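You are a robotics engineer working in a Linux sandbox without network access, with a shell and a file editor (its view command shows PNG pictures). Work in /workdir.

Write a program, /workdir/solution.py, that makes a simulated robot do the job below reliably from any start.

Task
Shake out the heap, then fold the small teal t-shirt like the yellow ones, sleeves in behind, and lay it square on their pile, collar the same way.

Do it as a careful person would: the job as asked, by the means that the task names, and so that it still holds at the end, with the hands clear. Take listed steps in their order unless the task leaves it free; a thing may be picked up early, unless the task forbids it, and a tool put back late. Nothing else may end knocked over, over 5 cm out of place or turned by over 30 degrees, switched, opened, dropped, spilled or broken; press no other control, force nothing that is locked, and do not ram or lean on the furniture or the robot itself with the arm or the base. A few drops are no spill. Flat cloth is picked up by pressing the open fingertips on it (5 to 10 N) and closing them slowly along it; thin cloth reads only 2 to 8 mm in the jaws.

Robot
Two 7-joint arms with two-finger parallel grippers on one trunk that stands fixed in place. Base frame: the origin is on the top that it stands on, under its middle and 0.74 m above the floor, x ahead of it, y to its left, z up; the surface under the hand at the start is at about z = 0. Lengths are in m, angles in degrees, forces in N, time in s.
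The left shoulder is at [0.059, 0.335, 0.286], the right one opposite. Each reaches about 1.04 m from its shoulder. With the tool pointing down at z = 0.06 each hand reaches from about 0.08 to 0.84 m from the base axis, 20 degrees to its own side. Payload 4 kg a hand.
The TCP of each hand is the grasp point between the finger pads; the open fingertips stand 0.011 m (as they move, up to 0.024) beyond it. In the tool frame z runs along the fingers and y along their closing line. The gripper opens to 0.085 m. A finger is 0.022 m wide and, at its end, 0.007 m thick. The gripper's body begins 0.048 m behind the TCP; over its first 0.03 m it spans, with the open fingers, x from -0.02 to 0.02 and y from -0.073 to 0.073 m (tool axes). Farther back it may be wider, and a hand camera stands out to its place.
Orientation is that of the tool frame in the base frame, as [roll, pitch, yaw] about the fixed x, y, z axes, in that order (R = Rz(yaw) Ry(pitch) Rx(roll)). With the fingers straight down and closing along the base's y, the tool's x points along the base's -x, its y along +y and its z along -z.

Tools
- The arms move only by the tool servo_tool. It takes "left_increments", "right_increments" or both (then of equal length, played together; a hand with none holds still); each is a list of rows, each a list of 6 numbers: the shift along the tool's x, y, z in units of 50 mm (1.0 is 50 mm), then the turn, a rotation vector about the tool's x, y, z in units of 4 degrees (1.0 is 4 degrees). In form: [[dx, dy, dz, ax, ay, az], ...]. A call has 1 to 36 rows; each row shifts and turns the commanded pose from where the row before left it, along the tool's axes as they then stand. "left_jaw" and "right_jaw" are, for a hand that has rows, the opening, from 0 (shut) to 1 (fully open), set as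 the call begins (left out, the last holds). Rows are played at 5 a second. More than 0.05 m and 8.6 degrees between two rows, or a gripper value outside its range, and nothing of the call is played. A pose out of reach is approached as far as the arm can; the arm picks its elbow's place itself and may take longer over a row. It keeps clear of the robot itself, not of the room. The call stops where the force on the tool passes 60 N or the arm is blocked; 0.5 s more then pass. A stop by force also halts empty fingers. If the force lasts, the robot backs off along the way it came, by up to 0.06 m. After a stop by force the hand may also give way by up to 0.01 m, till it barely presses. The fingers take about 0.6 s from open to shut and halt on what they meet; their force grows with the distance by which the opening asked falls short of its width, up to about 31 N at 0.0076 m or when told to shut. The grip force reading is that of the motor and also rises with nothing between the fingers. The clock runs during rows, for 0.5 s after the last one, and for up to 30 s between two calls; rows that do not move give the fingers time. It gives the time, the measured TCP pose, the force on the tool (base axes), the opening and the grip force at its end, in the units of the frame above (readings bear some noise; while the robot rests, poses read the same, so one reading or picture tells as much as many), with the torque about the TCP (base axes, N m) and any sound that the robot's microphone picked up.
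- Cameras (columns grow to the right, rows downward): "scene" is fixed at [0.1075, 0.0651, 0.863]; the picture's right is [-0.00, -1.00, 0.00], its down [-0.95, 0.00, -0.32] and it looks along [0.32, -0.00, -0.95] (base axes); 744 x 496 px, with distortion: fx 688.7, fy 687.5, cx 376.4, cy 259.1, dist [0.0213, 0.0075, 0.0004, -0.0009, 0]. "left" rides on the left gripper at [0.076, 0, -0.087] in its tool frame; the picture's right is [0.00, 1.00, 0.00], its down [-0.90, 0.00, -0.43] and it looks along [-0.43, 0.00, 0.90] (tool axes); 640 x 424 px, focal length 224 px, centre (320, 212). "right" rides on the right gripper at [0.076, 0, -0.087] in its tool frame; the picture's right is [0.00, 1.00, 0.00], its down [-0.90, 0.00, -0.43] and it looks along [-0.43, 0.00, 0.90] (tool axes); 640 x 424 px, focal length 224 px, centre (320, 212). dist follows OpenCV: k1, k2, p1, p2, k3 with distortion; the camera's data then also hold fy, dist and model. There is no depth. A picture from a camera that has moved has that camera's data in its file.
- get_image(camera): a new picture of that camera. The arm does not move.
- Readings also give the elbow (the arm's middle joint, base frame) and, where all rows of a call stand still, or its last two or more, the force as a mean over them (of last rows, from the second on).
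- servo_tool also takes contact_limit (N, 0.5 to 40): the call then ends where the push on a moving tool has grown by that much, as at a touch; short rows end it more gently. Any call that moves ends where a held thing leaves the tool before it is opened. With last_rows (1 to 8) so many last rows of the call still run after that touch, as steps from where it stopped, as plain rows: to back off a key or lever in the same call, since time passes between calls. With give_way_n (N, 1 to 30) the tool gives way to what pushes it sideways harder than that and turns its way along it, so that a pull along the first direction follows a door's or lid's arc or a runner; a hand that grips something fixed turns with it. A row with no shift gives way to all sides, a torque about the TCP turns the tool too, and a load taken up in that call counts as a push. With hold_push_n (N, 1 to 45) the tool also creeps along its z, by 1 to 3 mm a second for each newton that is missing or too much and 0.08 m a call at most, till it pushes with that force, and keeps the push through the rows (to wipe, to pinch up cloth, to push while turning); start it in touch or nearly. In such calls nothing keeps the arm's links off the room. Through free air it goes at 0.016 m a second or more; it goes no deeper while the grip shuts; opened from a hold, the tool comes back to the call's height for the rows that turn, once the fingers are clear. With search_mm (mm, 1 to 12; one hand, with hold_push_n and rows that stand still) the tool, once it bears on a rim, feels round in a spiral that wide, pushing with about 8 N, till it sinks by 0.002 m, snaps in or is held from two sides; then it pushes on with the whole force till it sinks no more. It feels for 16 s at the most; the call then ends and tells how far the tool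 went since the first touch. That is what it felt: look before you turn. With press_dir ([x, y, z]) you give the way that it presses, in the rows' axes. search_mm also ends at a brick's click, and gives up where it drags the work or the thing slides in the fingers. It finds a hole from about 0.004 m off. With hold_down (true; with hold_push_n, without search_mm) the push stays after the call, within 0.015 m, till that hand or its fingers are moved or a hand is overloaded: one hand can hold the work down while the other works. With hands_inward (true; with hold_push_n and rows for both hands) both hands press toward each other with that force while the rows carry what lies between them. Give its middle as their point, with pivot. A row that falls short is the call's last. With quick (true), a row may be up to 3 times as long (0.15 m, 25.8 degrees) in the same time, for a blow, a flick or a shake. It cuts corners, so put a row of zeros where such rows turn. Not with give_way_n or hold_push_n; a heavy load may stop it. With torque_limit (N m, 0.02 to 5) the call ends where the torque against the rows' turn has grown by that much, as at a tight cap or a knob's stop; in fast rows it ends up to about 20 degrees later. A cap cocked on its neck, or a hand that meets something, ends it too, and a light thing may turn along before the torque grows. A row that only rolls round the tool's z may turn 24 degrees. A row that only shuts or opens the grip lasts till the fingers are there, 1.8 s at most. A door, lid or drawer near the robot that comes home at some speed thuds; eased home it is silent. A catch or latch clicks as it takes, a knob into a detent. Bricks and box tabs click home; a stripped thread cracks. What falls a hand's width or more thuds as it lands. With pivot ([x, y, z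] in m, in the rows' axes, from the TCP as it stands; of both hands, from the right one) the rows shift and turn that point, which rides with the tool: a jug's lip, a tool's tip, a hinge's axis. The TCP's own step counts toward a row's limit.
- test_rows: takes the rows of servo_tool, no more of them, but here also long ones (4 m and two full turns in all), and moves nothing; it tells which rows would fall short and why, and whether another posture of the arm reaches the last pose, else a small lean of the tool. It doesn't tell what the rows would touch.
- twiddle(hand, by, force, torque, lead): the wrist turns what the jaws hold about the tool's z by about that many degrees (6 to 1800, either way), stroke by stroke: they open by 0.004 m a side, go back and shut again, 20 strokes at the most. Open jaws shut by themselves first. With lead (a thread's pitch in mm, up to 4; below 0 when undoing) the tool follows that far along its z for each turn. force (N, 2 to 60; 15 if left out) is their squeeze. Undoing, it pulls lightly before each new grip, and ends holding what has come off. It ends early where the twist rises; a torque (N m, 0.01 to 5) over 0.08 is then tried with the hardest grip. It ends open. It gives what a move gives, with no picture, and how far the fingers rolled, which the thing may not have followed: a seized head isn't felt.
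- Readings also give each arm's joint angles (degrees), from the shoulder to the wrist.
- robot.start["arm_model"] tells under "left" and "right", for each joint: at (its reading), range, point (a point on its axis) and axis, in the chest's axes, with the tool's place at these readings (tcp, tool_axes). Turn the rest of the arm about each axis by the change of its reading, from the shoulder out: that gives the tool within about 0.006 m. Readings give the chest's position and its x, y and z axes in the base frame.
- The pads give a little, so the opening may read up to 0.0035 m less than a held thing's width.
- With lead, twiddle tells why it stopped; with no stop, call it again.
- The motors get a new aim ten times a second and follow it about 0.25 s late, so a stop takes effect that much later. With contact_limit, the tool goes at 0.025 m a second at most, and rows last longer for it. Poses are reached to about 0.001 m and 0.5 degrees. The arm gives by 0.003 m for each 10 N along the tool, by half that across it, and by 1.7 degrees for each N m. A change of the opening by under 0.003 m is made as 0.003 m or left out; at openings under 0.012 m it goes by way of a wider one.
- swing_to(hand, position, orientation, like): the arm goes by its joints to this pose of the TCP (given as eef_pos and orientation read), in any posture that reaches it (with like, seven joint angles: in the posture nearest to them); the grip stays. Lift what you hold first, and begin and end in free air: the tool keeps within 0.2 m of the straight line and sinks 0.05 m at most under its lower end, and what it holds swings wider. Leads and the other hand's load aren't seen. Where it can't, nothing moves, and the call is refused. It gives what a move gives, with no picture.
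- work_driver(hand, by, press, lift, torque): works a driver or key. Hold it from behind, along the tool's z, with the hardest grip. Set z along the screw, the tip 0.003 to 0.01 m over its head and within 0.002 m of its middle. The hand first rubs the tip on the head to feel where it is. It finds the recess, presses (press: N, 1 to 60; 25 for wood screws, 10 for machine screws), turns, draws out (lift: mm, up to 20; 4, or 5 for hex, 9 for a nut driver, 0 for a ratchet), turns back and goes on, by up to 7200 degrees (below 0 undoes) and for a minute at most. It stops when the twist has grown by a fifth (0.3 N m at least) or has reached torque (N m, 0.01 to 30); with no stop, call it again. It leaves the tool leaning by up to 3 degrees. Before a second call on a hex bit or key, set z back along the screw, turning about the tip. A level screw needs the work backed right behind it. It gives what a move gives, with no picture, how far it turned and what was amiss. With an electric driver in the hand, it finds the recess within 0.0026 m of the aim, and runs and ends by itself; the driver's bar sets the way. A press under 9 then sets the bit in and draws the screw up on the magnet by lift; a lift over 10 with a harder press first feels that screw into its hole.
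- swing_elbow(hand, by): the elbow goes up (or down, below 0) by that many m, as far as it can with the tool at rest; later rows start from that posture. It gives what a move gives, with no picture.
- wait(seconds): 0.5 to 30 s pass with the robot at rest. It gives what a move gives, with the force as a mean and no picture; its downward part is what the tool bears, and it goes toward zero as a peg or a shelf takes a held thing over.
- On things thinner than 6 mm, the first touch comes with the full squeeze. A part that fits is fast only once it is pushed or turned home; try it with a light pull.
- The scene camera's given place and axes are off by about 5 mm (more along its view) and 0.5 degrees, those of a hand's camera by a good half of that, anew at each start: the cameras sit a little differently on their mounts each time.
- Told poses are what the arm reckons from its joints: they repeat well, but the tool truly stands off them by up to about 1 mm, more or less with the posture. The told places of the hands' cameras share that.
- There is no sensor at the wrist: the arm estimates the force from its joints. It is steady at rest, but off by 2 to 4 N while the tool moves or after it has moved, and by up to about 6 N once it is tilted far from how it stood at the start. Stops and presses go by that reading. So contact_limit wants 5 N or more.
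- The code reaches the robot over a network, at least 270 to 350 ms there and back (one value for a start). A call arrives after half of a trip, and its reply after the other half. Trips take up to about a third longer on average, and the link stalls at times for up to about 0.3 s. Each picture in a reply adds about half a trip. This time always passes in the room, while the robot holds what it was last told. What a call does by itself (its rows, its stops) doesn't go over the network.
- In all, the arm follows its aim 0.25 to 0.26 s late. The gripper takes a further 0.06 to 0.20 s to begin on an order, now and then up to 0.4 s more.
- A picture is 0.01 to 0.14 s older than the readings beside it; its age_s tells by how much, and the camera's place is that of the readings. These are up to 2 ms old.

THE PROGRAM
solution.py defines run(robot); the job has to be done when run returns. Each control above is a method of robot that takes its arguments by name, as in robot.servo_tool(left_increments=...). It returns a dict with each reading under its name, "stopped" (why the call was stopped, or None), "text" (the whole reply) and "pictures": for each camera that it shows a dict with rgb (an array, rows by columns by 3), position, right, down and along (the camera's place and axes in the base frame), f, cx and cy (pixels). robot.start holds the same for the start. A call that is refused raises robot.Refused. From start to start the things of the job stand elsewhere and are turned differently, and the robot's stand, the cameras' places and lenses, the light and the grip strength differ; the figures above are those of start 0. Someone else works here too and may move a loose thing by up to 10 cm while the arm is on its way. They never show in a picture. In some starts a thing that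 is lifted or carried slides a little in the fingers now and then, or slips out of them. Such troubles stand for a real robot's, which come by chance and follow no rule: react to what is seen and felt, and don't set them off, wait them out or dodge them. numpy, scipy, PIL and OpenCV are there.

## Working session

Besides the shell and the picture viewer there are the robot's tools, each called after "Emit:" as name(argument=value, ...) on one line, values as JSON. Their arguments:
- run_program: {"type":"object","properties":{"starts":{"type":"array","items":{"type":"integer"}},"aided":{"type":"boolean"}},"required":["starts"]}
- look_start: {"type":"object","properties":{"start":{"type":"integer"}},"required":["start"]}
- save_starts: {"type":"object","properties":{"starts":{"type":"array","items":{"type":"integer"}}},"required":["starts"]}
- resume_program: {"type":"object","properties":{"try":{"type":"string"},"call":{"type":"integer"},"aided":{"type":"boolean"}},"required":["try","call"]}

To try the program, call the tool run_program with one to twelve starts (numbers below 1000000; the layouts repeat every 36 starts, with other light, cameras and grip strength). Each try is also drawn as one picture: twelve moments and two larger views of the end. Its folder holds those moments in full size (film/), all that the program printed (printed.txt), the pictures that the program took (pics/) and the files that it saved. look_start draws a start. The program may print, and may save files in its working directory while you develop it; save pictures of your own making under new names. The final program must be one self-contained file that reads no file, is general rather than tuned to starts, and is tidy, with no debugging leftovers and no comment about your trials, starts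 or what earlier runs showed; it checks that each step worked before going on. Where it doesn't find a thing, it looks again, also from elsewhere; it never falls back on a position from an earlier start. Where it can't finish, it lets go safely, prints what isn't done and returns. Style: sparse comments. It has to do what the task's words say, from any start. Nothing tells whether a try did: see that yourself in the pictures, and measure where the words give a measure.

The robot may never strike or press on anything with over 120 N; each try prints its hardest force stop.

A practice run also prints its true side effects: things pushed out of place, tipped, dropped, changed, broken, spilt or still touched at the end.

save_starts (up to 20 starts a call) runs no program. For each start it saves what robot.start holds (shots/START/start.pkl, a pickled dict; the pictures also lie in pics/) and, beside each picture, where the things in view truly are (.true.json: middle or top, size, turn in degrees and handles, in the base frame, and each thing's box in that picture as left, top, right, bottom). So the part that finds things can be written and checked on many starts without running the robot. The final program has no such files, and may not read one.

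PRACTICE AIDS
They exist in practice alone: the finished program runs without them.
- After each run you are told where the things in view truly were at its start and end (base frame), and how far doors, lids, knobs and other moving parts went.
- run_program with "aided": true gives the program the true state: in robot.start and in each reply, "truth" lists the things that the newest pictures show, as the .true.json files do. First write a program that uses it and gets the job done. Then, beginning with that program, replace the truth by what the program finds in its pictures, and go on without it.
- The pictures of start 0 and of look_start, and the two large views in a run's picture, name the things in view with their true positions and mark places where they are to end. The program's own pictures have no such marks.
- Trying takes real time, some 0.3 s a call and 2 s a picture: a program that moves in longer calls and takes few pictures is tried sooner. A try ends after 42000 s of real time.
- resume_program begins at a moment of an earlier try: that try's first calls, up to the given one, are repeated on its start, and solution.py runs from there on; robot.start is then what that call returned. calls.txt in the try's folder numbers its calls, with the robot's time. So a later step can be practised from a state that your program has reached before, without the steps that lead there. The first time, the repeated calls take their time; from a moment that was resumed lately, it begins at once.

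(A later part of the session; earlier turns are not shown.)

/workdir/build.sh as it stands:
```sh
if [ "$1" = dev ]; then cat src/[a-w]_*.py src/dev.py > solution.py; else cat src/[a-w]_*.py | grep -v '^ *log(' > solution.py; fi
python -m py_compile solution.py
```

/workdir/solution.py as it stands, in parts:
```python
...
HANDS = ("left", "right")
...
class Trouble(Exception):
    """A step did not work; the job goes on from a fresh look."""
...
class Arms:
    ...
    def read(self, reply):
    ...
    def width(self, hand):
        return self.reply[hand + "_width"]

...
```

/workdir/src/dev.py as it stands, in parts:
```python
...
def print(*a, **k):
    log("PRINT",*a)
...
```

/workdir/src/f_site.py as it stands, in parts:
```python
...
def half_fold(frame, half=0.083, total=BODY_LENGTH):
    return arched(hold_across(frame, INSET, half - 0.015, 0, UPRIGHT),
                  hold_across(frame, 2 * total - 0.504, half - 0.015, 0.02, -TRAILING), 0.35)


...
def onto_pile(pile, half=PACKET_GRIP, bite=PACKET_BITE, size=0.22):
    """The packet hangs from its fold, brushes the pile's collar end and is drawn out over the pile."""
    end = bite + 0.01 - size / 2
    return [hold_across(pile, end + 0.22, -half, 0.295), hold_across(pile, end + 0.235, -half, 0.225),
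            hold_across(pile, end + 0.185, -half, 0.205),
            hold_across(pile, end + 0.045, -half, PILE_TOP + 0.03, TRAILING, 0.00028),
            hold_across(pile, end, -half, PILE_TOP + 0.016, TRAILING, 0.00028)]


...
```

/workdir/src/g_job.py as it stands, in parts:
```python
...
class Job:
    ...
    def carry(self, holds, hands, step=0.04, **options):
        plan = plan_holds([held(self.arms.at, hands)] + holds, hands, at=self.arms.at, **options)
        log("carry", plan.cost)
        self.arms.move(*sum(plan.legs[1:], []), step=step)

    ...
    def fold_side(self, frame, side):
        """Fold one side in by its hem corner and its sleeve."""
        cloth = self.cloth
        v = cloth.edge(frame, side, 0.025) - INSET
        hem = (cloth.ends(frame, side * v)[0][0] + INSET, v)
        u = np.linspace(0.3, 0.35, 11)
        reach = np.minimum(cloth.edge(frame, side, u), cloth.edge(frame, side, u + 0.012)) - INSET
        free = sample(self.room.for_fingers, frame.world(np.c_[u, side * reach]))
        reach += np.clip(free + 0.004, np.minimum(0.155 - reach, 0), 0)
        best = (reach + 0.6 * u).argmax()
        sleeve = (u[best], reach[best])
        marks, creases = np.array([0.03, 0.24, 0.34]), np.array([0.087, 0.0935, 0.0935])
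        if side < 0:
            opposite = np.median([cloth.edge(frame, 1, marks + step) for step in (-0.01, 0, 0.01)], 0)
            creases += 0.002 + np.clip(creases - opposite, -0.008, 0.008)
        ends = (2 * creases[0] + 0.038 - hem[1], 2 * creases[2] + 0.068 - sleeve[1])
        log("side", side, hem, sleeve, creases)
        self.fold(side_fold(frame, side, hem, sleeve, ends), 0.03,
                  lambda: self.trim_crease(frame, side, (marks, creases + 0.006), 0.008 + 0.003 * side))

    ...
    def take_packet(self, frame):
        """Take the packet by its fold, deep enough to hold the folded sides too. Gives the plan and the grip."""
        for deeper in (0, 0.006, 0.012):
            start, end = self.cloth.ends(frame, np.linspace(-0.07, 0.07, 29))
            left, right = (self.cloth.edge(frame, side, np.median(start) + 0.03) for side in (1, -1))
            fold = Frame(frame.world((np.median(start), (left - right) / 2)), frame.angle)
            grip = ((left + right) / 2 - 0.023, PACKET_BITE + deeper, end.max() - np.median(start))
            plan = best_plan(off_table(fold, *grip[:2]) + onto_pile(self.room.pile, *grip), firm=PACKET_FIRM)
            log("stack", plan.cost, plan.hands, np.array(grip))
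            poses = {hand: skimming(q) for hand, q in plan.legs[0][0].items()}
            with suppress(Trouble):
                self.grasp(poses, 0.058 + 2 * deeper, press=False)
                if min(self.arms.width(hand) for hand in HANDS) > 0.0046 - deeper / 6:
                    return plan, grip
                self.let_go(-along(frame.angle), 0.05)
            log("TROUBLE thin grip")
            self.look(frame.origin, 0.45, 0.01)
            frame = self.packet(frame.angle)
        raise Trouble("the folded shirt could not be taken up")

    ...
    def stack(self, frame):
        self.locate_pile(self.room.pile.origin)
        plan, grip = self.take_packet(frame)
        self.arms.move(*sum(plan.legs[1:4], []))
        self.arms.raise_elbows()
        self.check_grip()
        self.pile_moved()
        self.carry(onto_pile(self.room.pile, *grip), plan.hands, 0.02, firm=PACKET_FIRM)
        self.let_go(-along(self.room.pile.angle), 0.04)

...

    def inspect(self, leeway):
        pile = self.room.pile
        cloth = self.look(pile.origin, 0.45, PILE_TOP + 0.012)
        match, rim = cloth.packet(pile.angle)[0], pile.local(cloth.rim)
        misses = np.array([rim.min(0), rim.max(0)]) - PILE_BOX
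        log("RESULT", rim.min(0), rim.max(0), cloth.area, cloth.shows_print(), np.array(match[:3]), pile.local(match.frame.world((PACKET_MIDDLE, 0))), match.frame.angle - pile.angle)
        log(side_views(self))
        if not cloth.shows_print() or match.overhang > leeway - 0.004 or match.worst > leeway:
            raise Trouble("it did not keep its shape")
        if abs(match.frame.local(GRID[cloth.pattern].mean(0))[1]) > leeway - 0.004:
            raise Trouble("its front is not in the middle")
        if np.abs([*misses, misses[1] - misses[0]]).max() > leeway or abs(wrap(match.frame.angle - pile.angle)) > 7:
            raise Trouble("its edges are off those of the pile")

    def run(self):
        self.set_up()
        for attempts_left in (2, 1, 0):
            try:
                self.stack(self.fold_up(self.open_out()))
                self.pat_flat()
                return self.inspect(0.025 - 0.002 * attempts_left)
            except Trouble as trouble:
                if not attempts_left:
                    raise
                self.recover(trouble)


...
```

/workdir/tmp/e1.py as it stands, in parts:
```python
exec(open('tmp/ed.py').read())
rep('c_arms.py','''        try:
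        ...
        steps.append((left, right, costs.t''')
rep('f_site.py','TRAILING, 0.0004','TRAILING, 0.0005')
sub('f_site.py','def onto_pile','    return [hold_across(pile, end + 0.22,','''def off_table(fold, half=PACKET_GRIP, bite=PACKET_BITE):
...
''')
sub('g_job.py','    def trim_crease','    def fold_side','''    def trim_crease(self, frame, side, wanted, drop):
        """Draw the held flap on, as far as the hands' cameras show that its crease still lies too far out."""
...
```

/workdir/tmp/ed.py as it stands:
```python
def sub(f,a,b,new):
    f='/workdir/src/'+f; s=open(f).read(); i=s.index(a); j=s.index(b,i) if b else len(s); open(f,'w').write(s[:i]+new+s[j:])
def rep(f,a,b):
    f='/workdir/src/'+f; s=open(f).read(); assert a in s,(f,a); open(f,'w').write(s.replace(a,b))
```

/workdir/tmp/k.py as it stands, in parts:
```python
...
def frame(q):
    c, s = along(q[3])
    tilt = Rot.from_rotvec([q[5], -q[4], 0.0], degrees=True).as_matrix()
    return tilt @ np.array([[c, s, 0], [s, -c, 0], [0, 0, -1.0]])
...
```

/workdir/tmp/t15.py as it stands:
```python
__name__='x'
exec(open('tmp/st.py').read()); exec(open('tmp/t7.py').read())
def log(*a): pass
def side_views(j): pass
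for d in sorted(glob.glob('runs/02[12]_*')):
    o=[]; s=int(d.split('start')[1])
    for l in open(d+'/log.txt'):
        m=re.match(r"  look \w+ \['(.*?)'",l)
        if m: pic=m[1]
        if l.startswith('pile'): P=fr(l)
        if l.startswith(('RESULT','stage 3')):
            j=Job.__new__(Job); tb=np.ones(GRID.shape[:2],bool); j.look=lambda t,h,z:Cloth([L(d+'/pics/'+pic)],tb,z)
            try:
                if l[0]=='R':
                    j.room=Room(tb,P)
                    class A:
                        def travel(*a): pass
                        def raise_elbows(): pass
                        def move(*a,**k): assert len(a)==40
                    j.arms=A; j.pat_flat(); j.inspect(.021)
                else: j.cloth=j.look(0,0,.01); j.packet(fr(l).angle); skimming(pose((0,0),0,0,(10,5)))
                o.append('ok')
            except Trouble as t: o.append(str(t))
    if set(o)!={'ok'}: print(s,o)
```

View /workdir/tmp/a.jpg

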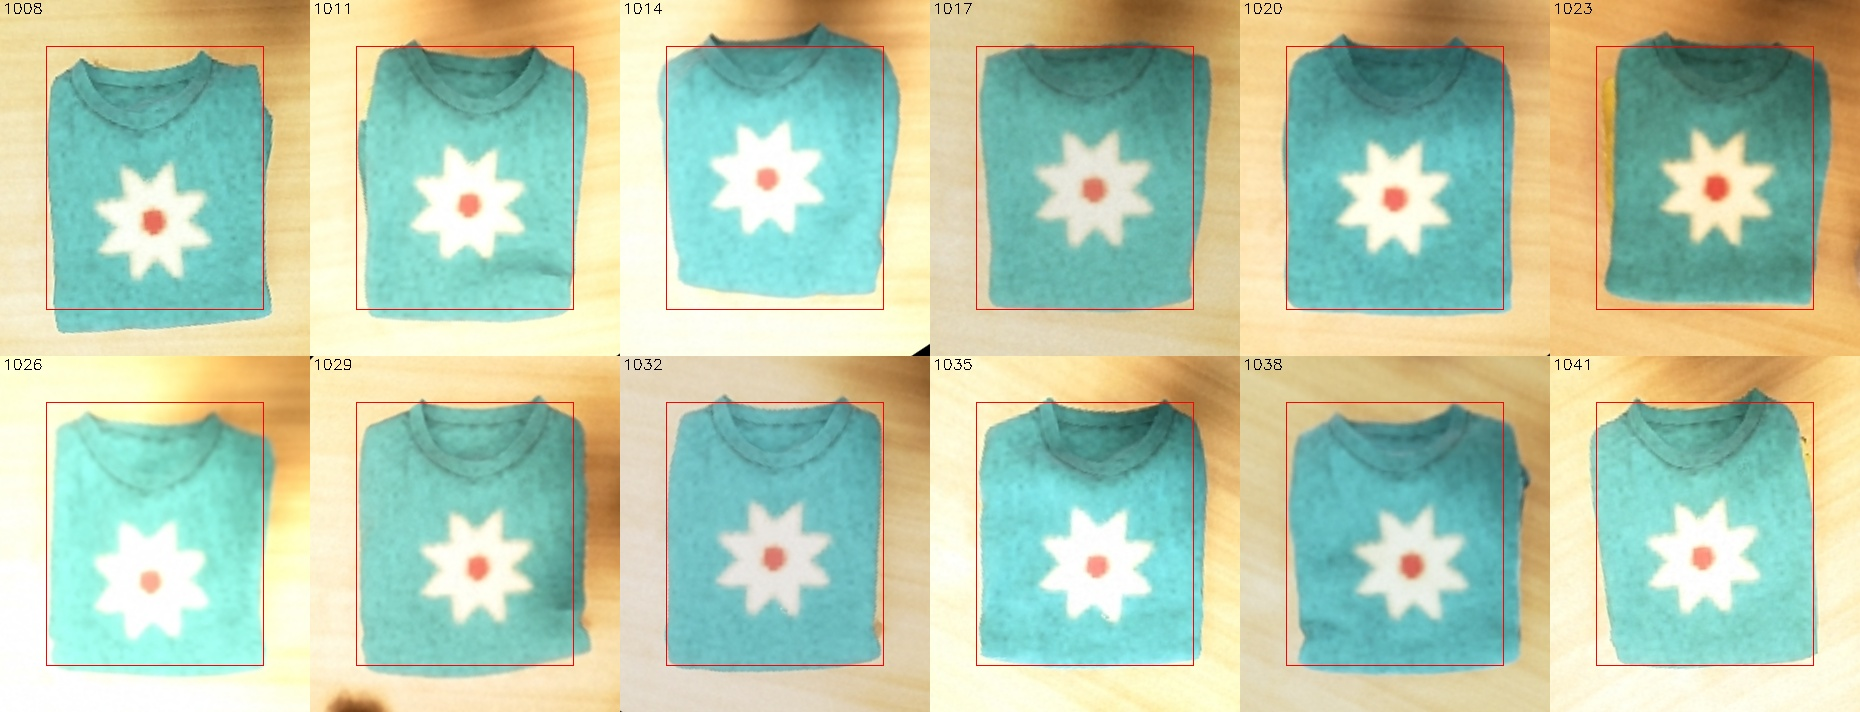

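View /workdir/runs/023_start1014/film.png

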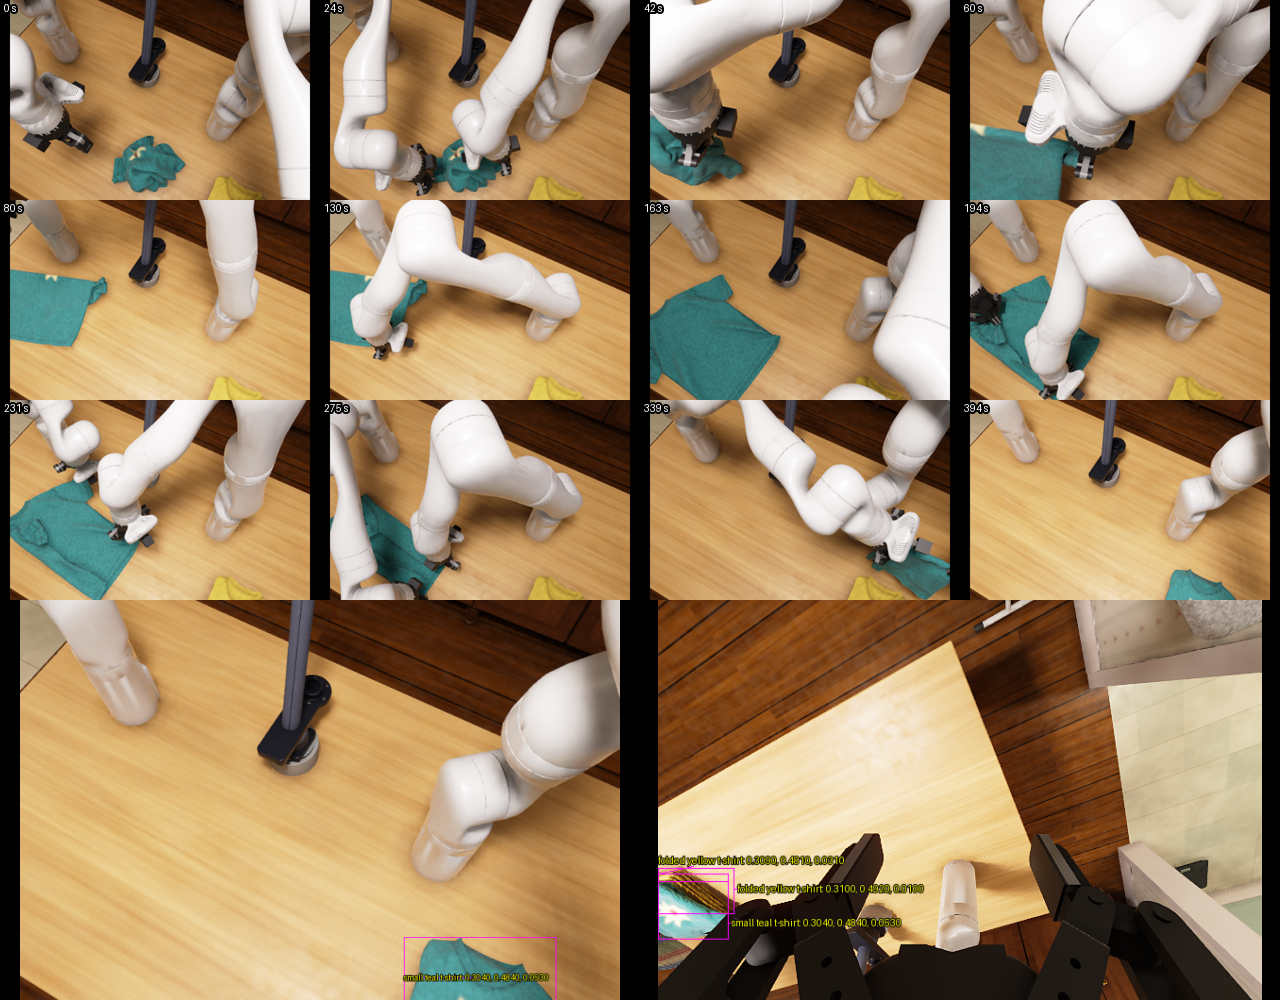

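```bash
cd /workdir && python - <<'E'
exec(open('tmp/ed.py').read())
rep('g_job.py','np.array([0.087, 0.0935, 0.0935])','np.array([0.086, 0.093, 0.0918])')
rep('f_site.py','2 * total - 0.504,','2 * total - 0.498,')
rep('f_site.py','end = bite + 0.01 - size / 2','end = bite + 0.009 - size / 2')
rep('g_job.py','(left - right) / 2)), frame.angle)','(left - right) / 2 + 0.003)), frame.angle)')
rep('g_job.py','plan, grip = self.take_packet(frame)','plan, (half, bite, size) = self.take_packet(frame)')
rep('g_job.py','''        self.carry(onto_pile(self.room.pile, *grip), plan.hands''','''        # The thicker the grip, the more of the packet's length is gathered in it.
        bite += np.clip(5 * (np.mean([self.arms.width(hand) for hand in HANDS]) - 0.0069), -0.006, 0.006)
        self.carry(onto_pile(self.room.pile, half, bite, size), plan.hands''')
rep('g_job.py','def inspect(self, leeway):','''def inspect(self, leeway, overhang):
        """Check the shirt's shape, how far its edges are off the pile's, and how far they hang over."""''')
rep('g_job.py','''            raise Trouble("its edges are off those of the pile")
''','''            raise Trouble("its edges are off those of the pile")
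        # A collar that hangs over sags, and looks shorter than it is.
        if (misses * [[-1, -1], [1.3, 1]]).max() > overhang:
            raise Trouble("it hangs over the pile")
''')
rep('g_job.py','self.inspect(0.025 - 0.002 * attempts_left)','self.inspect(0.025 - 0.002 * attempts_left, 0.025 - 0.004 * attempts_left)')
E
python - <<'E'
import glob,re
for d in sorted(glob.glob('/workdir/runs/02[12]_*')):
    st=False
    for l in open(d+'/log.txt'):
        if l.startswith('stack'): st=True
        if st and l.startswith('watch'): a=w
        if st and 'servo 1 jaw 0.024' in l: print('%.0f/%.0f'%(a,w),end=' '); st=False
        if l.startswith('  servo'): w=sum(map(float,re.findall(r' w([\d.]+)',l)))*5e3
E
sed -i 's/j.inspect(.021)/j.inspect(.021,.017)/' tmp/t15.py; echo; python tmp/t15.py; sh build.sh; cp -r src old/src_024; sed -n '/# stacking/,$p' solution.py
```

```text
69/69 60/59 76/76 76/76 70/68 70/70 66/68 78/78 76/76 76/74 70/70 74/74 70/70 74/74 74/74 64/64 70/70 66/66 61/61 62/62 66/66 70/70 62/62 68/68 77/77 62/62 
123 ['ok', 'its edges are off those of the pile', 'ok', 'ok']
110 ['ok', 'ok', 'it did not keep its shape']
113 ['the folded shirt is untidy', 'ok', 'ok', 'ok']
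120 ['ok', 'ok', 'it did not keep its shape']
140 ['ok', 'ok', 'it did not keep its shape']
    # stacking

    def take_packet(self, frame):
        """Take the packet by its fold, deep enough to hold the folded sides too. Gives the plan and the grip."""
        for deeper in (0, 0.006, 0.012):
            start, end = self.cloth.ends(frame, np.linspace(-0.07, 0.07, 29))
            left, right = (self.cloth.edge(frame, side, np.median(start) + 0.03) for side in (1, -1))
            fold = Frame(frame.world((np.median(start), (left - right) / 2 + 0.003)), frame.angle)
            grip = ((left + right) / 2 - 0.023, PACKET_BITE + deeper, end.max() - np.median(start))
            plan = best_plan(off_table(fold, *grip[:2]) + onto_pile(self.room.pile, *grip), firm=PACKET_FIRM)
            poses = {hand: skimming(q) for hand, q in plan.legs[0][0].items()}
            with suppress(Trouble):
                self.grasp(poses, 0.058 + 2 * deeper, press=False)
                if min(self.arms.width(hand) for hand in HANDS) > 0.0046 - deeper / 6:
                    return plan, grip
                self.let_go(-along(frame.angle), 0.05)
            self.look(frame.origin, 0.45, 0.01)
            frame = self.packet(frame.angle)
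        raise Trouble("the folded shirt could not be taken up")

    def packet(self, angle):
        match, size = self.cloth.packet(angle)
        if match.worst > 0.03 or match.overhang > 0.022 or np.abs(size + 0.005 - np.ptp(PILE_BOX, axis=0)).max() > 0.025:
            raise Trouble("the folded shirt is untidy")
        turn = np.clip(2 / 3 * wrap(angle - match.frame.angle), -2, 2)
        return Frame(match.frame.world((PACKET_MIDDLE, 0)), match.frame.angle + turn)

    def stack(self, frame):
        self.locate_pile(self.room.pile.origin)
        plan, (half, bite, size) = self.take_packet(frame)
        self.arms.move(*sum(plan.legs[1:4], []))
        self.arms.raise_elbows()
        self.check_grip()
        self.pile_moved()
        # The thicker the grip, the more of the packet's length is gathered in it.
        bite += np.clip(5 * (np.mean([self.arms.width(hand) for hand in HANDS]) - 0.0069), -0.006, 0.006)
        self.carry(onto_pile(self.room.pile, half, bite, size), plan.hands, 0.02, firm=PACKET_FIRM)
        self.let_go(-along(self.room.pile.angle), 0.04)

    def pat_flat(self):
        """Pat the shirt down with the open fingertips, from its middle to the fold."""
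        pile, options = self.room.pile, []
        places = pile.world(list(product((0.02, -0.015, -0.045, -0.072, -0.098), (0.016, -0.016))))
        for hand, turn, tilt in product(HANDS, (0, 180), (0, 15, -15)):
            yaw, lean = unwound(hand, pile.origin, pile.angle + turn), tilt * along(pile.angle)
            poses = [pose(place, PILE_TOP + z, yaw, lean) for place in places for z in (0.04, 0, 0, 0.04)]
            options.append((strain(posture(hand, poses)[0]).max() + abs(tilt) / 30, hand, poses))
        _, hand, poses = min(options, key=first)
        with suppress(Trouble):
            self.arms.travel({hand: poses[0] + pose((0, 0), 0.06, 0), OTHER[hand]: aside(OTHER[hand])}, FULL_OPENING)
            self.arms.raise_elbows()
            self.arms.move(*[{hand: q} for q in poses], step=0.012)

    def inspect(self, leeway, overhang):
        """Check the shirt's shape, how far its edges are off the pile's, and how far they hang over."""
        pile = self.room.pile
        cloth = self.look(pile.origin, 0.45, PILE_TOP + 0.012)
        match, rim = cloth.packet(pile.angle)[0], pile.local(cloth.rim)
        misses = np.array([rim.min(0), rim.max(0)]) - PILE_BOX
        if not cloth.shows_print() or match.overhang > leeway - 0.004 or match.worst > leeway:
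            raise Trouble("it did not keep its shape")
        if abs(match.frame.local(GRID[cloth.pattern].mean(0))[1]) > leeway - 0.004:
            raise Trouble("its front is not in the middle")
        if np.abs([*misses, misses[1] - misses[0]]).max() > leeway or abs(wrap(match.frame.angle - pile.angle)) > 7:
            raise Trouble("its edges are off those of the pile")
        # A collar that hangs over sags, and looks shorter than it is.
        if (misses * [[-1, -1], [1.3, 1]]).max() > overhang:
            raise Trouble("it hangs over the pile")

    def run(self):
        self.set_up()
        for attempts_left in (2, 1, 0):
            try:
                self.stack(self.fold_up(self.open_out()))
                self.pat_flat()
                return self.inspect(0.025 - 0.002 * attempts_left, 0.025 - 0.004 * attempts_left)
            except Trouble as trouble:
                if not attempts_left:
                    raise
                self.recover(trouble)


def run(robot):
    job = Job(robot)
    try:
        job.run()
    except Exception as trouble:
        with suppress(Trouble):
            job.put_down()
        print(f"The teal shirt does not lie neatly folded on the pile: {trouble}.")
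    with suppress(Trouble):
        job.arms.travel({hand: aside(hand) for hand in HANDS})
```

```bash
cd /workdir && ls && wc -l solution.py && python -c "import ast;ast.parse(open('solution.py').read())" && ls runs | tail -15 && cat tmp/jd.py
```

```text
__pycache__
build.sh
old
pics
runs
shots
solution.py
src
start0
tmp
1357 solution.py
022_start138
022_start139
022_start140
023_start1008
023_start1011
023_start1014
023_start1017
023_start1020
023_start1023
023_start1026
023_start1029
023_start1032
023_start1035
023_start1038
023_start1041
__name__='x'
exec(open('tmp/st.py').read())
T=[]
for d in sorted(sum((glob.glob(f'runs/{r}_*') for r in sys.argv[1:]),[]),key=lambda d:int(d.split('start')[1])):
    s=int(d.split('start')[1]); t=geo.truth(s%36)[1]; P=Frame(np.array(t['centre'][:2]),t['yaw']+90)
    p=L(sorted(glob.glob(d+'/pics/*.png'),key=lambda f:int(os.path.basename(f).split('_')[0]))[-1]); k=1150
    o=cut(p,P,-.155,.155,.135,k,.05)
    cv2.rectangle(o,(int((.135-.0945)*k),int((.155-.1145)*k)),(int((.135+.0945)*k),int((.155+.1145)*k)),(0,0,255),1); cv2.putText(o,str(s),(2,13),0,.5,(0,0,0),1); T.append(o)
    c=Cloth([p],np.ones(GRID.shape[:2],bool),.054); m,size=c.packet(P.angle); r=P.local(c.rim); i=lambda x:np.round(np.array(x)*1e3).astype(int).tolist()
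    print(s,'beyond pile edge fold/collar/right/left',i([-r[:,0].min()-.1145,r[:,0].max()-.1145,-r[:,1].min()-.0945,r[:,1].max()-.0945]),'size',i(size),'box',i(np.ptp(m.frame.local(c.rim),axis=0)),'over',i(m.overhang),'print',i(m.frame.local(GRID[c.pattern].mean(0))[1]),'turn %.0f'%wrap(m.frame.angle-P.angle))
sheet(T)
```

Emit:
run_program(starts=[1009,1012,1015,1018,1021,1024,1027,1030,1033,1036,1039,1042])

```text
start 1009: the program ran to its end; ended at 551 s after 264 calls; force stops 0; side effects: none; picture: runs/024_start1009/film.png
truly, at the start (base frame, m): small teal t-shirt middle [0.287, 0.146, 0.031], its own corners (two of the hem, then the upper outer ends) [[0.254, 0.139, 0.008], [0.279, 0.129, 0.001], [0.335, 0.054, 0.001], [0.271, 0.249, 0.002]], the middle of its top edge [0.332, 0.158, 0.002], 21% lying open; folded yellow t-shirt middle [0.227, -0.124, 0.031], turned -88.0 degrees; folded yellow t-shirt middle [0.226, -0.132, 0.01], turned -91.0 degrees
truly, at the end (base frame, m): small teal t-shirt middle [0.215, -0.121, 0.055], its own corners (two of the hem, then the upper outer ends) [[0.277, -0.098, 0.044], [0.282, -0.163, 0.043], [0.227, -0.174, 0.063], [0.274, -0.124, 0.065]], the middle of its top edge [0.342, -0.118, 0.044], 28% lying open

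start 1012: the program ran to its end; ended at 363 s after 181 calls; force stops 0; side effects: none; picture: runs/024_start1012/film.png
truly, at the start (base frame, m): small teal t-shirt middle [0.284, 0.223, 0.031], its own corners (two of the hem, then the upper outer ends) [[0.314, 0.239, 0.008], [0.288, 0.242, 0.001], [0.215, 0.301, 0.001], [0.324, 0.128, 0.002]], the middle of its top edge [0.243, 0.201, 0.002], 21% lying open; folded yellow t-shirt middle [0.269, 0.518, 0.031], turned 103.0 degrees; folded yellow t-shirt middle [0.267, 0.52, 0.01], turned 100.0 degrees
truly, at the end (base frame, m): small teal t-shirt middle [0.281, 0.522, 0.055], its own corners (two of the hem, then the upper outer ends) [[0.212, 0.481, 0.043], [0.201, 0.552, 0.045], [0.241, 0.528, 0.06], [0.214, 0.558, 0.053]], the middle of its top edge [0.158, 0.487, 0.044], 28% lying open; folded yellow t-shirt middle [0.269, 0.518, 0.031], turned 103.0 degrees; folded yellow t-shirt middle [0.267, 0.52, 0.01], turned 100.0 degrees

start 1015: the program ran to its end; ended at 1059 s after 505 calls; force stops 0; side effects: none; picture: runs/024_start1015/film.png
truly, at the start (base frame, m): small teal t-shirt middle [0.265, -0.16, 0.031], its own corners (two of the hem, then the upper outer ends) [[0.298, -0.156, 0.008], [0.274, -0.144, 0.001], [0.226, -0.064, 0.001], [0.27, -0.264, 0.002]], the middle of its top edge [0.218, -0.168, 0.002], 22% lying open; folded yellow t-shirt middle [0.311, 0.108, 0.031], turned 102.0 degrees; folded yellow t-shirt middle [0.309, 0.11, 0.01], turned 100.0 degrees
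truly, at the end (base frame, m): small teal t-shirt middle [0.325, 0.095, 0.053], its own corners (two of the hem, then the upper outer ends) [[0.262, 0.007, 0.044], [0.236, 0.139, 0.05], [0.25, 0.154, 0.059], [0.303, -0.003, 0.048]], the middle of its top edge [0.207, 0.052, 0.043], 31% lying open
Going on from a fresh look: its edges are off those of the pile.

start 1018: the program ran to its end; ended at 374 s after 171 calls; force stops 0; side effects: none; picture: runs/024_start1018/film.png
truly, at the start (base frame, m): small teal t-shirt middle [0.341, -0.074, 0.031], its own corners (two of the hem, then the upper outer ends) [[0.374, -0.07, 0.008], [0.35, -0.058, 0.001], [0.301, 0.022, 0.001], [0.347, -0.178, 0.002]], the middle of its top edge [0.294, -0.082, 0.002], 22% lying open; folded yellow t-shirt middle [0.371, 0.209, 0.031], turned 101.0 degrees; folded yellow t-shirt middle [0.369, 0.211, 0.01], turned 99.0 degrees
truly, at the end (base frame, m): small teal t-shirt middle [0.371, 0.207, 0.054], its own corners (two of the hem, then the upper outer ends) [[0.306, 0.116, 0.046], [0.301, 0.234, 0.045], [0.321, 0.274, 0.064], [0.323, 0.138, 0.06]], the middle of its top edge [0.254, 0.17, 0.03], 30% lying open

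start 1021: the program ran to its end; ended at 374 s after 175 calls; force stops 0; side effects: none; picture: runs/024_start1021/film.png
truly, at the start (base frame, m): small teal t-shirt middle [0.202, -0.039, 0.031], its own corners (two of the hem, then the upper outer ends) [[0.234, -0.027, 0.008], [0.208, -0.021, 0.001], [0.141, 0.045, 0.001], [0.232, -0.139, 0.002]], the middle of its top edge [0.159, -0.058, 0.002], 21% lying open; folded yellow t-shirt middle [0.285, 0.235, 0.031], turned 75.0 degrees; folded yellow t-shirt middle [0.289, 0.243, 0.01], turned 72.0 degrees
truly, at the end (base frame, m): small teal t-shirt middle [0.304, 0.219, 0.055], its own corners (two of the hem, then the upper outer ends) [[0.19, 0.202, 0.043], [0.25, 0.305, 0.047], [0.269, 0.181, 0.057], [0.268, 0.248, 0.057]], the middle of its top edge [0.192, 0.246, 0.043], 28% lying open

start 1024: the program ran to its end; ended at 350 s after 162 calls; force stops 0; side effects: none; picture: runs/024_start1024/film.png
truly, at the start (base frame, m): small teal t-shirt middle [0.322, -0.003, 0.031], its own corners (two of the hem, then the upper outer ends) [[0.354, -0.016, 0.008], [0.339, 0.006, 0.001], [0.335, 0.1, 0.001], [0.276, -0.096, 0.002]], the middle of its top edge [0.278, 0.013, 0.002], 22% lying open; folded yellow t-shirt middle [0.517, 0.231, 0.031], turned 32.0 degrees; folded yellow t-shirt middle [0.526, 0.235, 0.01], turned 29.0 degrees
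truly, at the end (base frame, m): small teal t-shirt middle [0.516, 0.23, 0.053], its own corners (two of the hem, then the upper outer ends) [[0.417, 0.275, 0.05], [0.507, 0.336, 0.05], [0.473, 0.247, 0.056], [0.446, 0.211, 0.054]], the middle of its top edge [0.451, 0.327, 0.041], 29% lying open

start 1027: the program ran to its end; ended at 1289 s after 622 calls; force stops 0; side effects: none; picture: runs/024_start1027/film.png
truly, at the start (base frame, m): small teal t-shirt middle [0.241, -0.071, 0.031], its own corners (two of the hem, then the upper outer ends) [[0.266, -0.093, 0.008], [0.26, -0.068, 0.001], [0.29, 0.021, 0.001], [0.166, -0.142, 0.002]], the middle of its top edge [0.206, -0.04, 0.002], 21% lying open; folded yellow t-shirt middle [0.462, 0.158, 0.031], turned 20.0 degrees; folded yellow t-shirt middle [0.468, 0.155, 0.01], turned 17.0 degrees
truly, at the end (base frame, m): small teal t-shirt middle [0.465, 0.148, 0.054], its own corners (two of the hem, then the upper outer ends) [[0.413, 0.206, 0.052], [0.468, 0.237, 0.048], [0.446, 0.169, 0.052], [0.376, 0.133, 0.052]], the middle of its top edge [0.437, 0.27, 0.043], 29% lying open
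Going on from a fresh look: it did not keep its shape.
Going on from a fresh look: a fold came out untidy.
The teal shirt does not lie neatly folded on the pile: it did not keep its shape.

start 1030: the program ran to its end; ended at 1162 s after 541 calls; force stops 0; side effects: none; picture: runs/024_start1030/film.png
truly, at the start (base frame, m): small teal t-shirt middle [0.28, 0.145, 0.031], its own corners (two of the hem, then the upper outer ends) [[0.246, 0.145, 0.008], [0.268, 0.13, 0.001], [0.306, 0.044, 0.001], [0.289, 0.248, 0.002]], the middle of its top edge [0.327, 0.146, 0.002], 21% lying open; folded yellow t-shirt middle [0.237, -0.137, 0.031], turned -60.0 degrees; folded yellow t-shirt middle [0.239, -0.148, 0.01], turned -63.0 degrees
truly, at the end (base frame, m): small teal t-shirt middle [0.238, -0.13, 0.055], its own corners (two of the hem, then the upper outer ends) [[0.258, -0.07, 0.047], [0.316, -0.135, 0.044], [0.299, -0.183, 0.062], [0.281, -0.049, 0.05]], the middle of its top edge [0.345, -0.073, 0.026], 29% lying open
Going on from a fresh look: it hangs over the pile.

start 1033: the program ran to its end; ended at 340 s after 164 calls; force stops 0; side effects: none; picture: runs/024_start1033/film.png
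truly, at the start (base frame, m): small teal t-shirt middle [0.392, -0.064, 0.031], its own corners (two of the hem, then the upper outer ends) [[0.424, -0.052, 0.008], [0.398, -0.046, 0.001], [0.331, 0.02, 0.001], [0.423, -0.163, 0.002]], the middle of its top edge [0.349, -0.083, 0.002], 22% lying open; folded yellow t-shirt middle [0.374, 0.251, 0.031], turned 79.0 degrees; folded yellow t-shirt middle [0.377, 0.262, 0.01], turned 76.0 degrees
truly, at the end (base frame, m): small teal t-shirt middle [0.382, 0.253, 0.054], its own corners (two of the hem, then the upper outer ends) [[0.279, 0.2, 0.046], [0.32, 0.31, 0.048], [0.371, 0.298, 0.064], [0.342, 0.226, 0.06]], the middle of its top edge [0.259, 0.262, 0.044], 28% lying open; folded yellow t-shirt middle [0.374, 0.251, 0.031], turned 79.0 degrees; folded yellow t-shirt middle [0.377, 0.262, 0.01], turned 76.0 degrees

start 1036: the program ran to its end; ended at 783 s after 371 calls; force stops 0; side effects: none; picture: runs/024_start1036/film.png
truly, at the start (base frame, m): small teal t-shirt middle [0.292, 0.099, 0.031], its own corners (two of the hem, then the upper outer ends) [[0.324, 0.109, 0.008], [0.299, 0.117, 0.001], [0.236, 0.186, 0.001], [0.317, -0.002, 0.002]], the middle of its top edge [0.248, 0.083, 0.002], 22% lying open; folded yellow t-shirt middle [0.343, 0.363, 0.031], turned 79.0 degrees; folded yellow t-shirt middle [0.347, 0.374, 0.01], turned 76.0 degrees
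truly, at the end (base frame, m): small teal t-shirt middle [0.358, 0.363, 0.054], its own corners (two of the hem, then the upper outer ends) [[0.25, 0.29, 0.047], [0.289, 0.419, 0.059], [0.339, 0.381, 0.049], [0.347, 0.316, 0.049]], the middle of its top edge [0.246, 0.38, 0.043], 30% lying open; folded yellow t-shirt middle [0.343, 0.363, 0.031], turned 79.0 degrees; folded yellow t-shirt middle [0.347, 0.374, 0.01], turned 76.0 degrees
Going on from a fresh look: its edges are off those of the pile.

start 1039: the program ran to its end; ended at 345 s after 161 calls; force stops 0; side effects: none; picture: runs/024_start1039/film.png
truly, at the start (base frame, m): small teal t-shirt middle [0.381, 0.133, 0.031], its own corners (two of the hem, then the upper outer ends) [[0.41, 0.15, 0.008], [0.384, 0.152, 0.001], [0.308, 0.208, 0.001], [0.426, 0.04, 0.002]], the middle of its top edge [0.341, 0.109, 0.002], 21% lying open; folded yellow t-shirt middle [0.361, 0.451, 0.031], turned 117.0 degrees; folded yellow t-shirt middle [0.359, 0.462, 0.01], turned 115.0 degrees
truly, at the end (base frame, m): small teal t-shirt middle [0.372, 0.46, 0.053], its own corners (two of the hem, then the upper outer ends) [[0.326, 0.368, 0.053], [0.274, 0.448, 0.053], [0.318, 0.493, 0.057], [0.365, 0.404, 0.052]], the middle of its top edge [0.257, 0.427, 0.043], 29% lying open; folded yellow t-shirt middle [0.361, 0.451, 0.031], turned 117.0 degrees; folded yellow t-shirt middle [0.359, 0.462, 0.01], turned 115.0 degrees

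start 1042: the program ran to its end; ended at 360 s after 175 calls; force stops 0; side effects: none; picture: runs/024_start1042/film.png
truly, at the start (base frame, m): small teal t-shirt middle [0.252, -0.145, 0.031], its own corners (two of the hem, then the upper outer ends) [[0.285, -0.143, 0.008], [0.263, -0.129, 0.001], [0.219, -0.046, 0.001], [0.25, -0.249, 0.002]], the middle of its top edge [0.205, -0.15, 0.002], 22% lying open; folded yellow t-shirt middle [0.3, 0.107, 0.031], turned 84.0 degrees; folded yellow t-shirt middle [0.302, 0.121, 0.01], turned 82.0 degrees
truly, at the end (base frame, m): small teal t-shirt middle [0.306, 0.101, 0.055], its own corners (two of the hem, then the upper outer ends) [[0.209, 0.05, 0.043], [0.251, 0.142, 0.043], [0.254, 0.178, 0.058], [0.245, 0.116, 0.057]], the middle of its top edge [0.19, 0.105, 0.043], 28% lying open
```

```bash
cd /workdir && python tmp/jd.py 024; cat runs/024_start10{15,27,30,36}/printed.txt
```

```text
1009 beyond pile edge fold/collar/right/left [5, 3, -1, -3] size [238, 179] box [237, 183] over 7 print 0 turn -2
1012 beyond pile edge fold/collar/right/left [7, 1, 3, -6] size [238, 179] box [238, 185] over 9 print 15 turn 2
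1015 beyond pile edge fold/collar/right/left [4, 6, -11, 21] size [237, 190] box [236, 200] over 6 print 1 turn 3
1018 beyond pile edge fold/collar/right/left [-3, 9, 2, 1] size [235, 183] box [235, 191] over 13 print 7 turn 1
1021 beyond pile edge fold/collar/right/left [19, -21, -8, 11] size [227, 186] box [227, 192] over 6 print -4 turn 2
1024 beyond pile edge fold/collar/right/left [-5, 11, 10, 2] size [231, 194] box [232, 201] over 6 print -6 turn 3
1027 beyond pile edge fold/collar/right/left [1, 11, 1, -3] size [239, 182] box [239, 185] over 14 print -11 turn 2
1030 beyond pile edge fold/collar/right/left [-17, 17, -5, 11] size [225, 187] box [225, 192] over 6 print 13 turn 3
1033 beyond pile edge fold/collar/right/left [3, 3, 7, -5] size [235, 179] box [236, 190] over 12 print 6 turn 1
1036 beyond pile edge fold/collar/right/left [7, -10, 14, 2] size [227, 197] box [226, 206] over 6 print -1 turn 0
1039 beyond pile edge fold/collar/right/left [10, -5, 7, -1] size [233, 188] box [233, 194] over 6 print -11 turn -2
1042 beyond pile edge fold/collar/right/left [-1, 0, -4, 14] size [229, 190] box [229, 199] over 7 print 5 turn 1
Going on from a fresh look: its edges are off those of the pile.
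Going on from a fresh look: it did not keep its shape.
Going on from a fresh look: a fold came out untidy.
The teal shirt does not lie neatly folded on the pile: it did not keep its shape.
Going on from a fresh look: it hangs over the pile.
Going on from a fresh look: its edges are off those of the pile.
```

View /workdir/tmp/a.jpg

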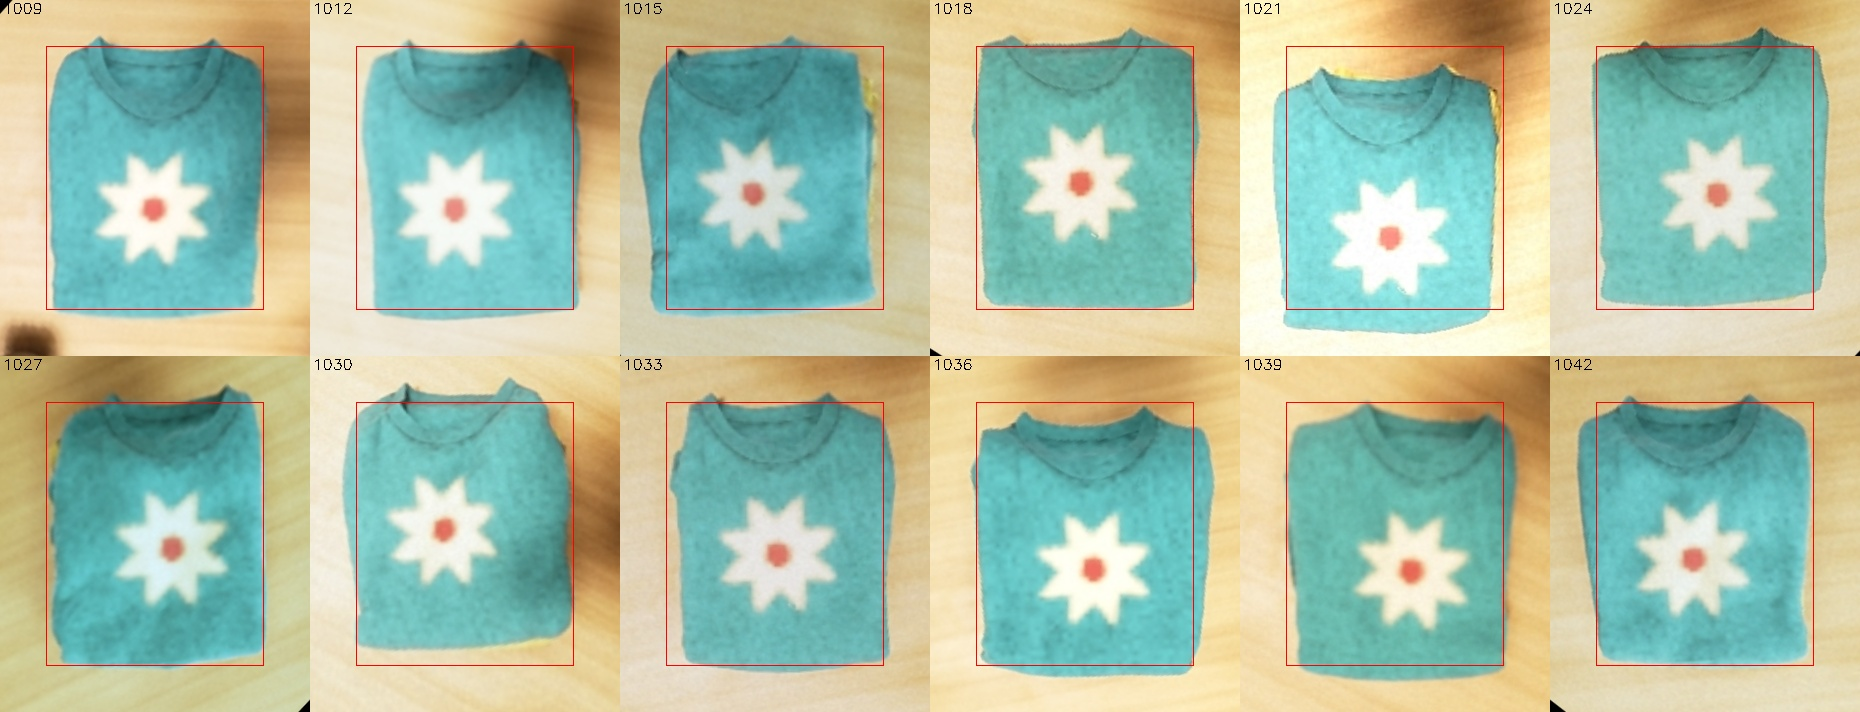

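```bash
cd /workdir && ls src; cat build.sh; wc -l src/*; cat tmp/st.py; cat tmp/ed.py
```

```text
a_head.py
b_kin.py
c_arms.py
d_see.py
dev.py
e_plan.py
f_site.py
g_job.py
x_survey.py
x_t.py
if [ "$1" = dev ]; then cat src/[a-w]_*.py src/dev.py > solution.py; else cat src/[a-w]_*.py | grep -v '^ *log(' > solution.py; fi
python -m py_compile solution.py
   75 src/a_head.py
  135 src/b_kin.py
  134 src/c_arms.py
  310 src/d_see.py
   38 src/dev.py
  108 src/e_plan.py
  128 src/f_site.py
  487 src/g_job.py
   12 src/x_survey.py
   30 src/x_t.py
 1457 total
exec(open('tmp/lib.py').read())
import re
# st.py run px_per_m kinds(e.g. h2 3 R) starts
def fr(l):
    m=re.search(r'origin=array\((\[.*?\])\), angle=(?:np.float64\()?([-\d.e]+)',l); return Frame(np.array(eval(m[1])),float(m[2]))
def cut(p,f,u0,u1,hv,k,z):
    u,v=np.meshgrid(u1-np.arange(int((u1-u0)*k))/k,hv-np.arange(int(2*hv*k))/k,indexing='ij')
    w=f.world(np.dstack([u,v])); return colours(p,np.dstack([w,0*u+z]))[0].astype(np.uint8)[:,:,::-1].copy()
def tiles(d,k,kinds):
    T=[]; pics=[]; s=d.split('start')[1]; looks=[json.loads(l) for l in open(d+'/looks.jsonl')]
    for l in open(d+'/log.txt'):
        m=re.match(r"  look \w+ \['(.*?)'",l)
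        if m: pics.append(m[1]); continue
        if l.startswith('pile'): pile=fr(l)
        kind='h' if l.startswith('hem') else l[6] if l.startswith('stage') else 'R' if l.startswith('RESULT') else None
        if not kind or kind not in kinds: continue
        p=L(d+'/pics/'+pics[-1])
        if kind in 'h01': o=cut(p,fr(l),-.03,.47,.25,k,.005)
        elif kind=='2': o=cut(p,fr(l),-.03,.47,.125,k,.005)
        elif kind=='3': o=cut(p,fr(l),.18,.47,.13,k,.01)
        else:
            ts=[t for x in looks for t in x['truth'] if 'yellow' in t['name'] and t['centre'][2]>.02]
            if ts: pile=Frame(np.array(ts[-1]['centre'][:2]),ts[-1]['yaw']+90)
            o=cut(p,pile,-.145,.145,.13,k,.05)
            cv2.rectangle(o,(int((.13-.0945)*k),int((.145-.1145)*k)),(int((.13+.0945)*k),int((.145+.1145)*k)),(0,0,255),1)
        cv2.putText(o,f"{s}:{pics[-1][:3]}",(2,11),0,.38,(0,0,0),1); T.append(o)
    return T
def sheet(T,W=1900):
    rows=[[]]
    for t in T:
        if sum(x.shape[1] for x in rows[-1])+t.shape[1]>W: rows.append([])
        rows[-1].append(t)
    W=max(sum(x.shape[1] for x in r) for r in rows); R=[]
    for r in rows:
        h=max(x.shape[0] for x in r); a=np.hstack([np.pad(x,((0,h-x.shape[0]),(0,0),(0,0))) for x in r]); R.append(np.pad(a,((0,0),(0,W-a.shape[1]),(0,0))))
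    cv2.imwrite('tmp/a.jpg',np.vstack(R))
if __name__=='__main__':
    ds=[f'runs/{sys.argv[1]}_start{s}' for s in sys.argv[4:]] or sorted(glob.glob(f'runs/{sys.argv[1]}_*'),key=lambda d:int(d.split('start')[1]))
    sheet(sum((tiles(d,float(sys.argv[2]),sys.argv[3]) for d in ds),[]))
def sub(f,a,b,new):
    f='/workdir/src/'+f; s=open(f).read(); i=s.index(a); j=s.index(b,i) if b else len(s); open(f,'w').write(s[:i]+new+s[j:])
def rep(f,a,b):
    f='/workdir/src/'+f; s=open(f).read(); assert a in s,(f,a); open(f,'w').write(s.replace(a,b))
```

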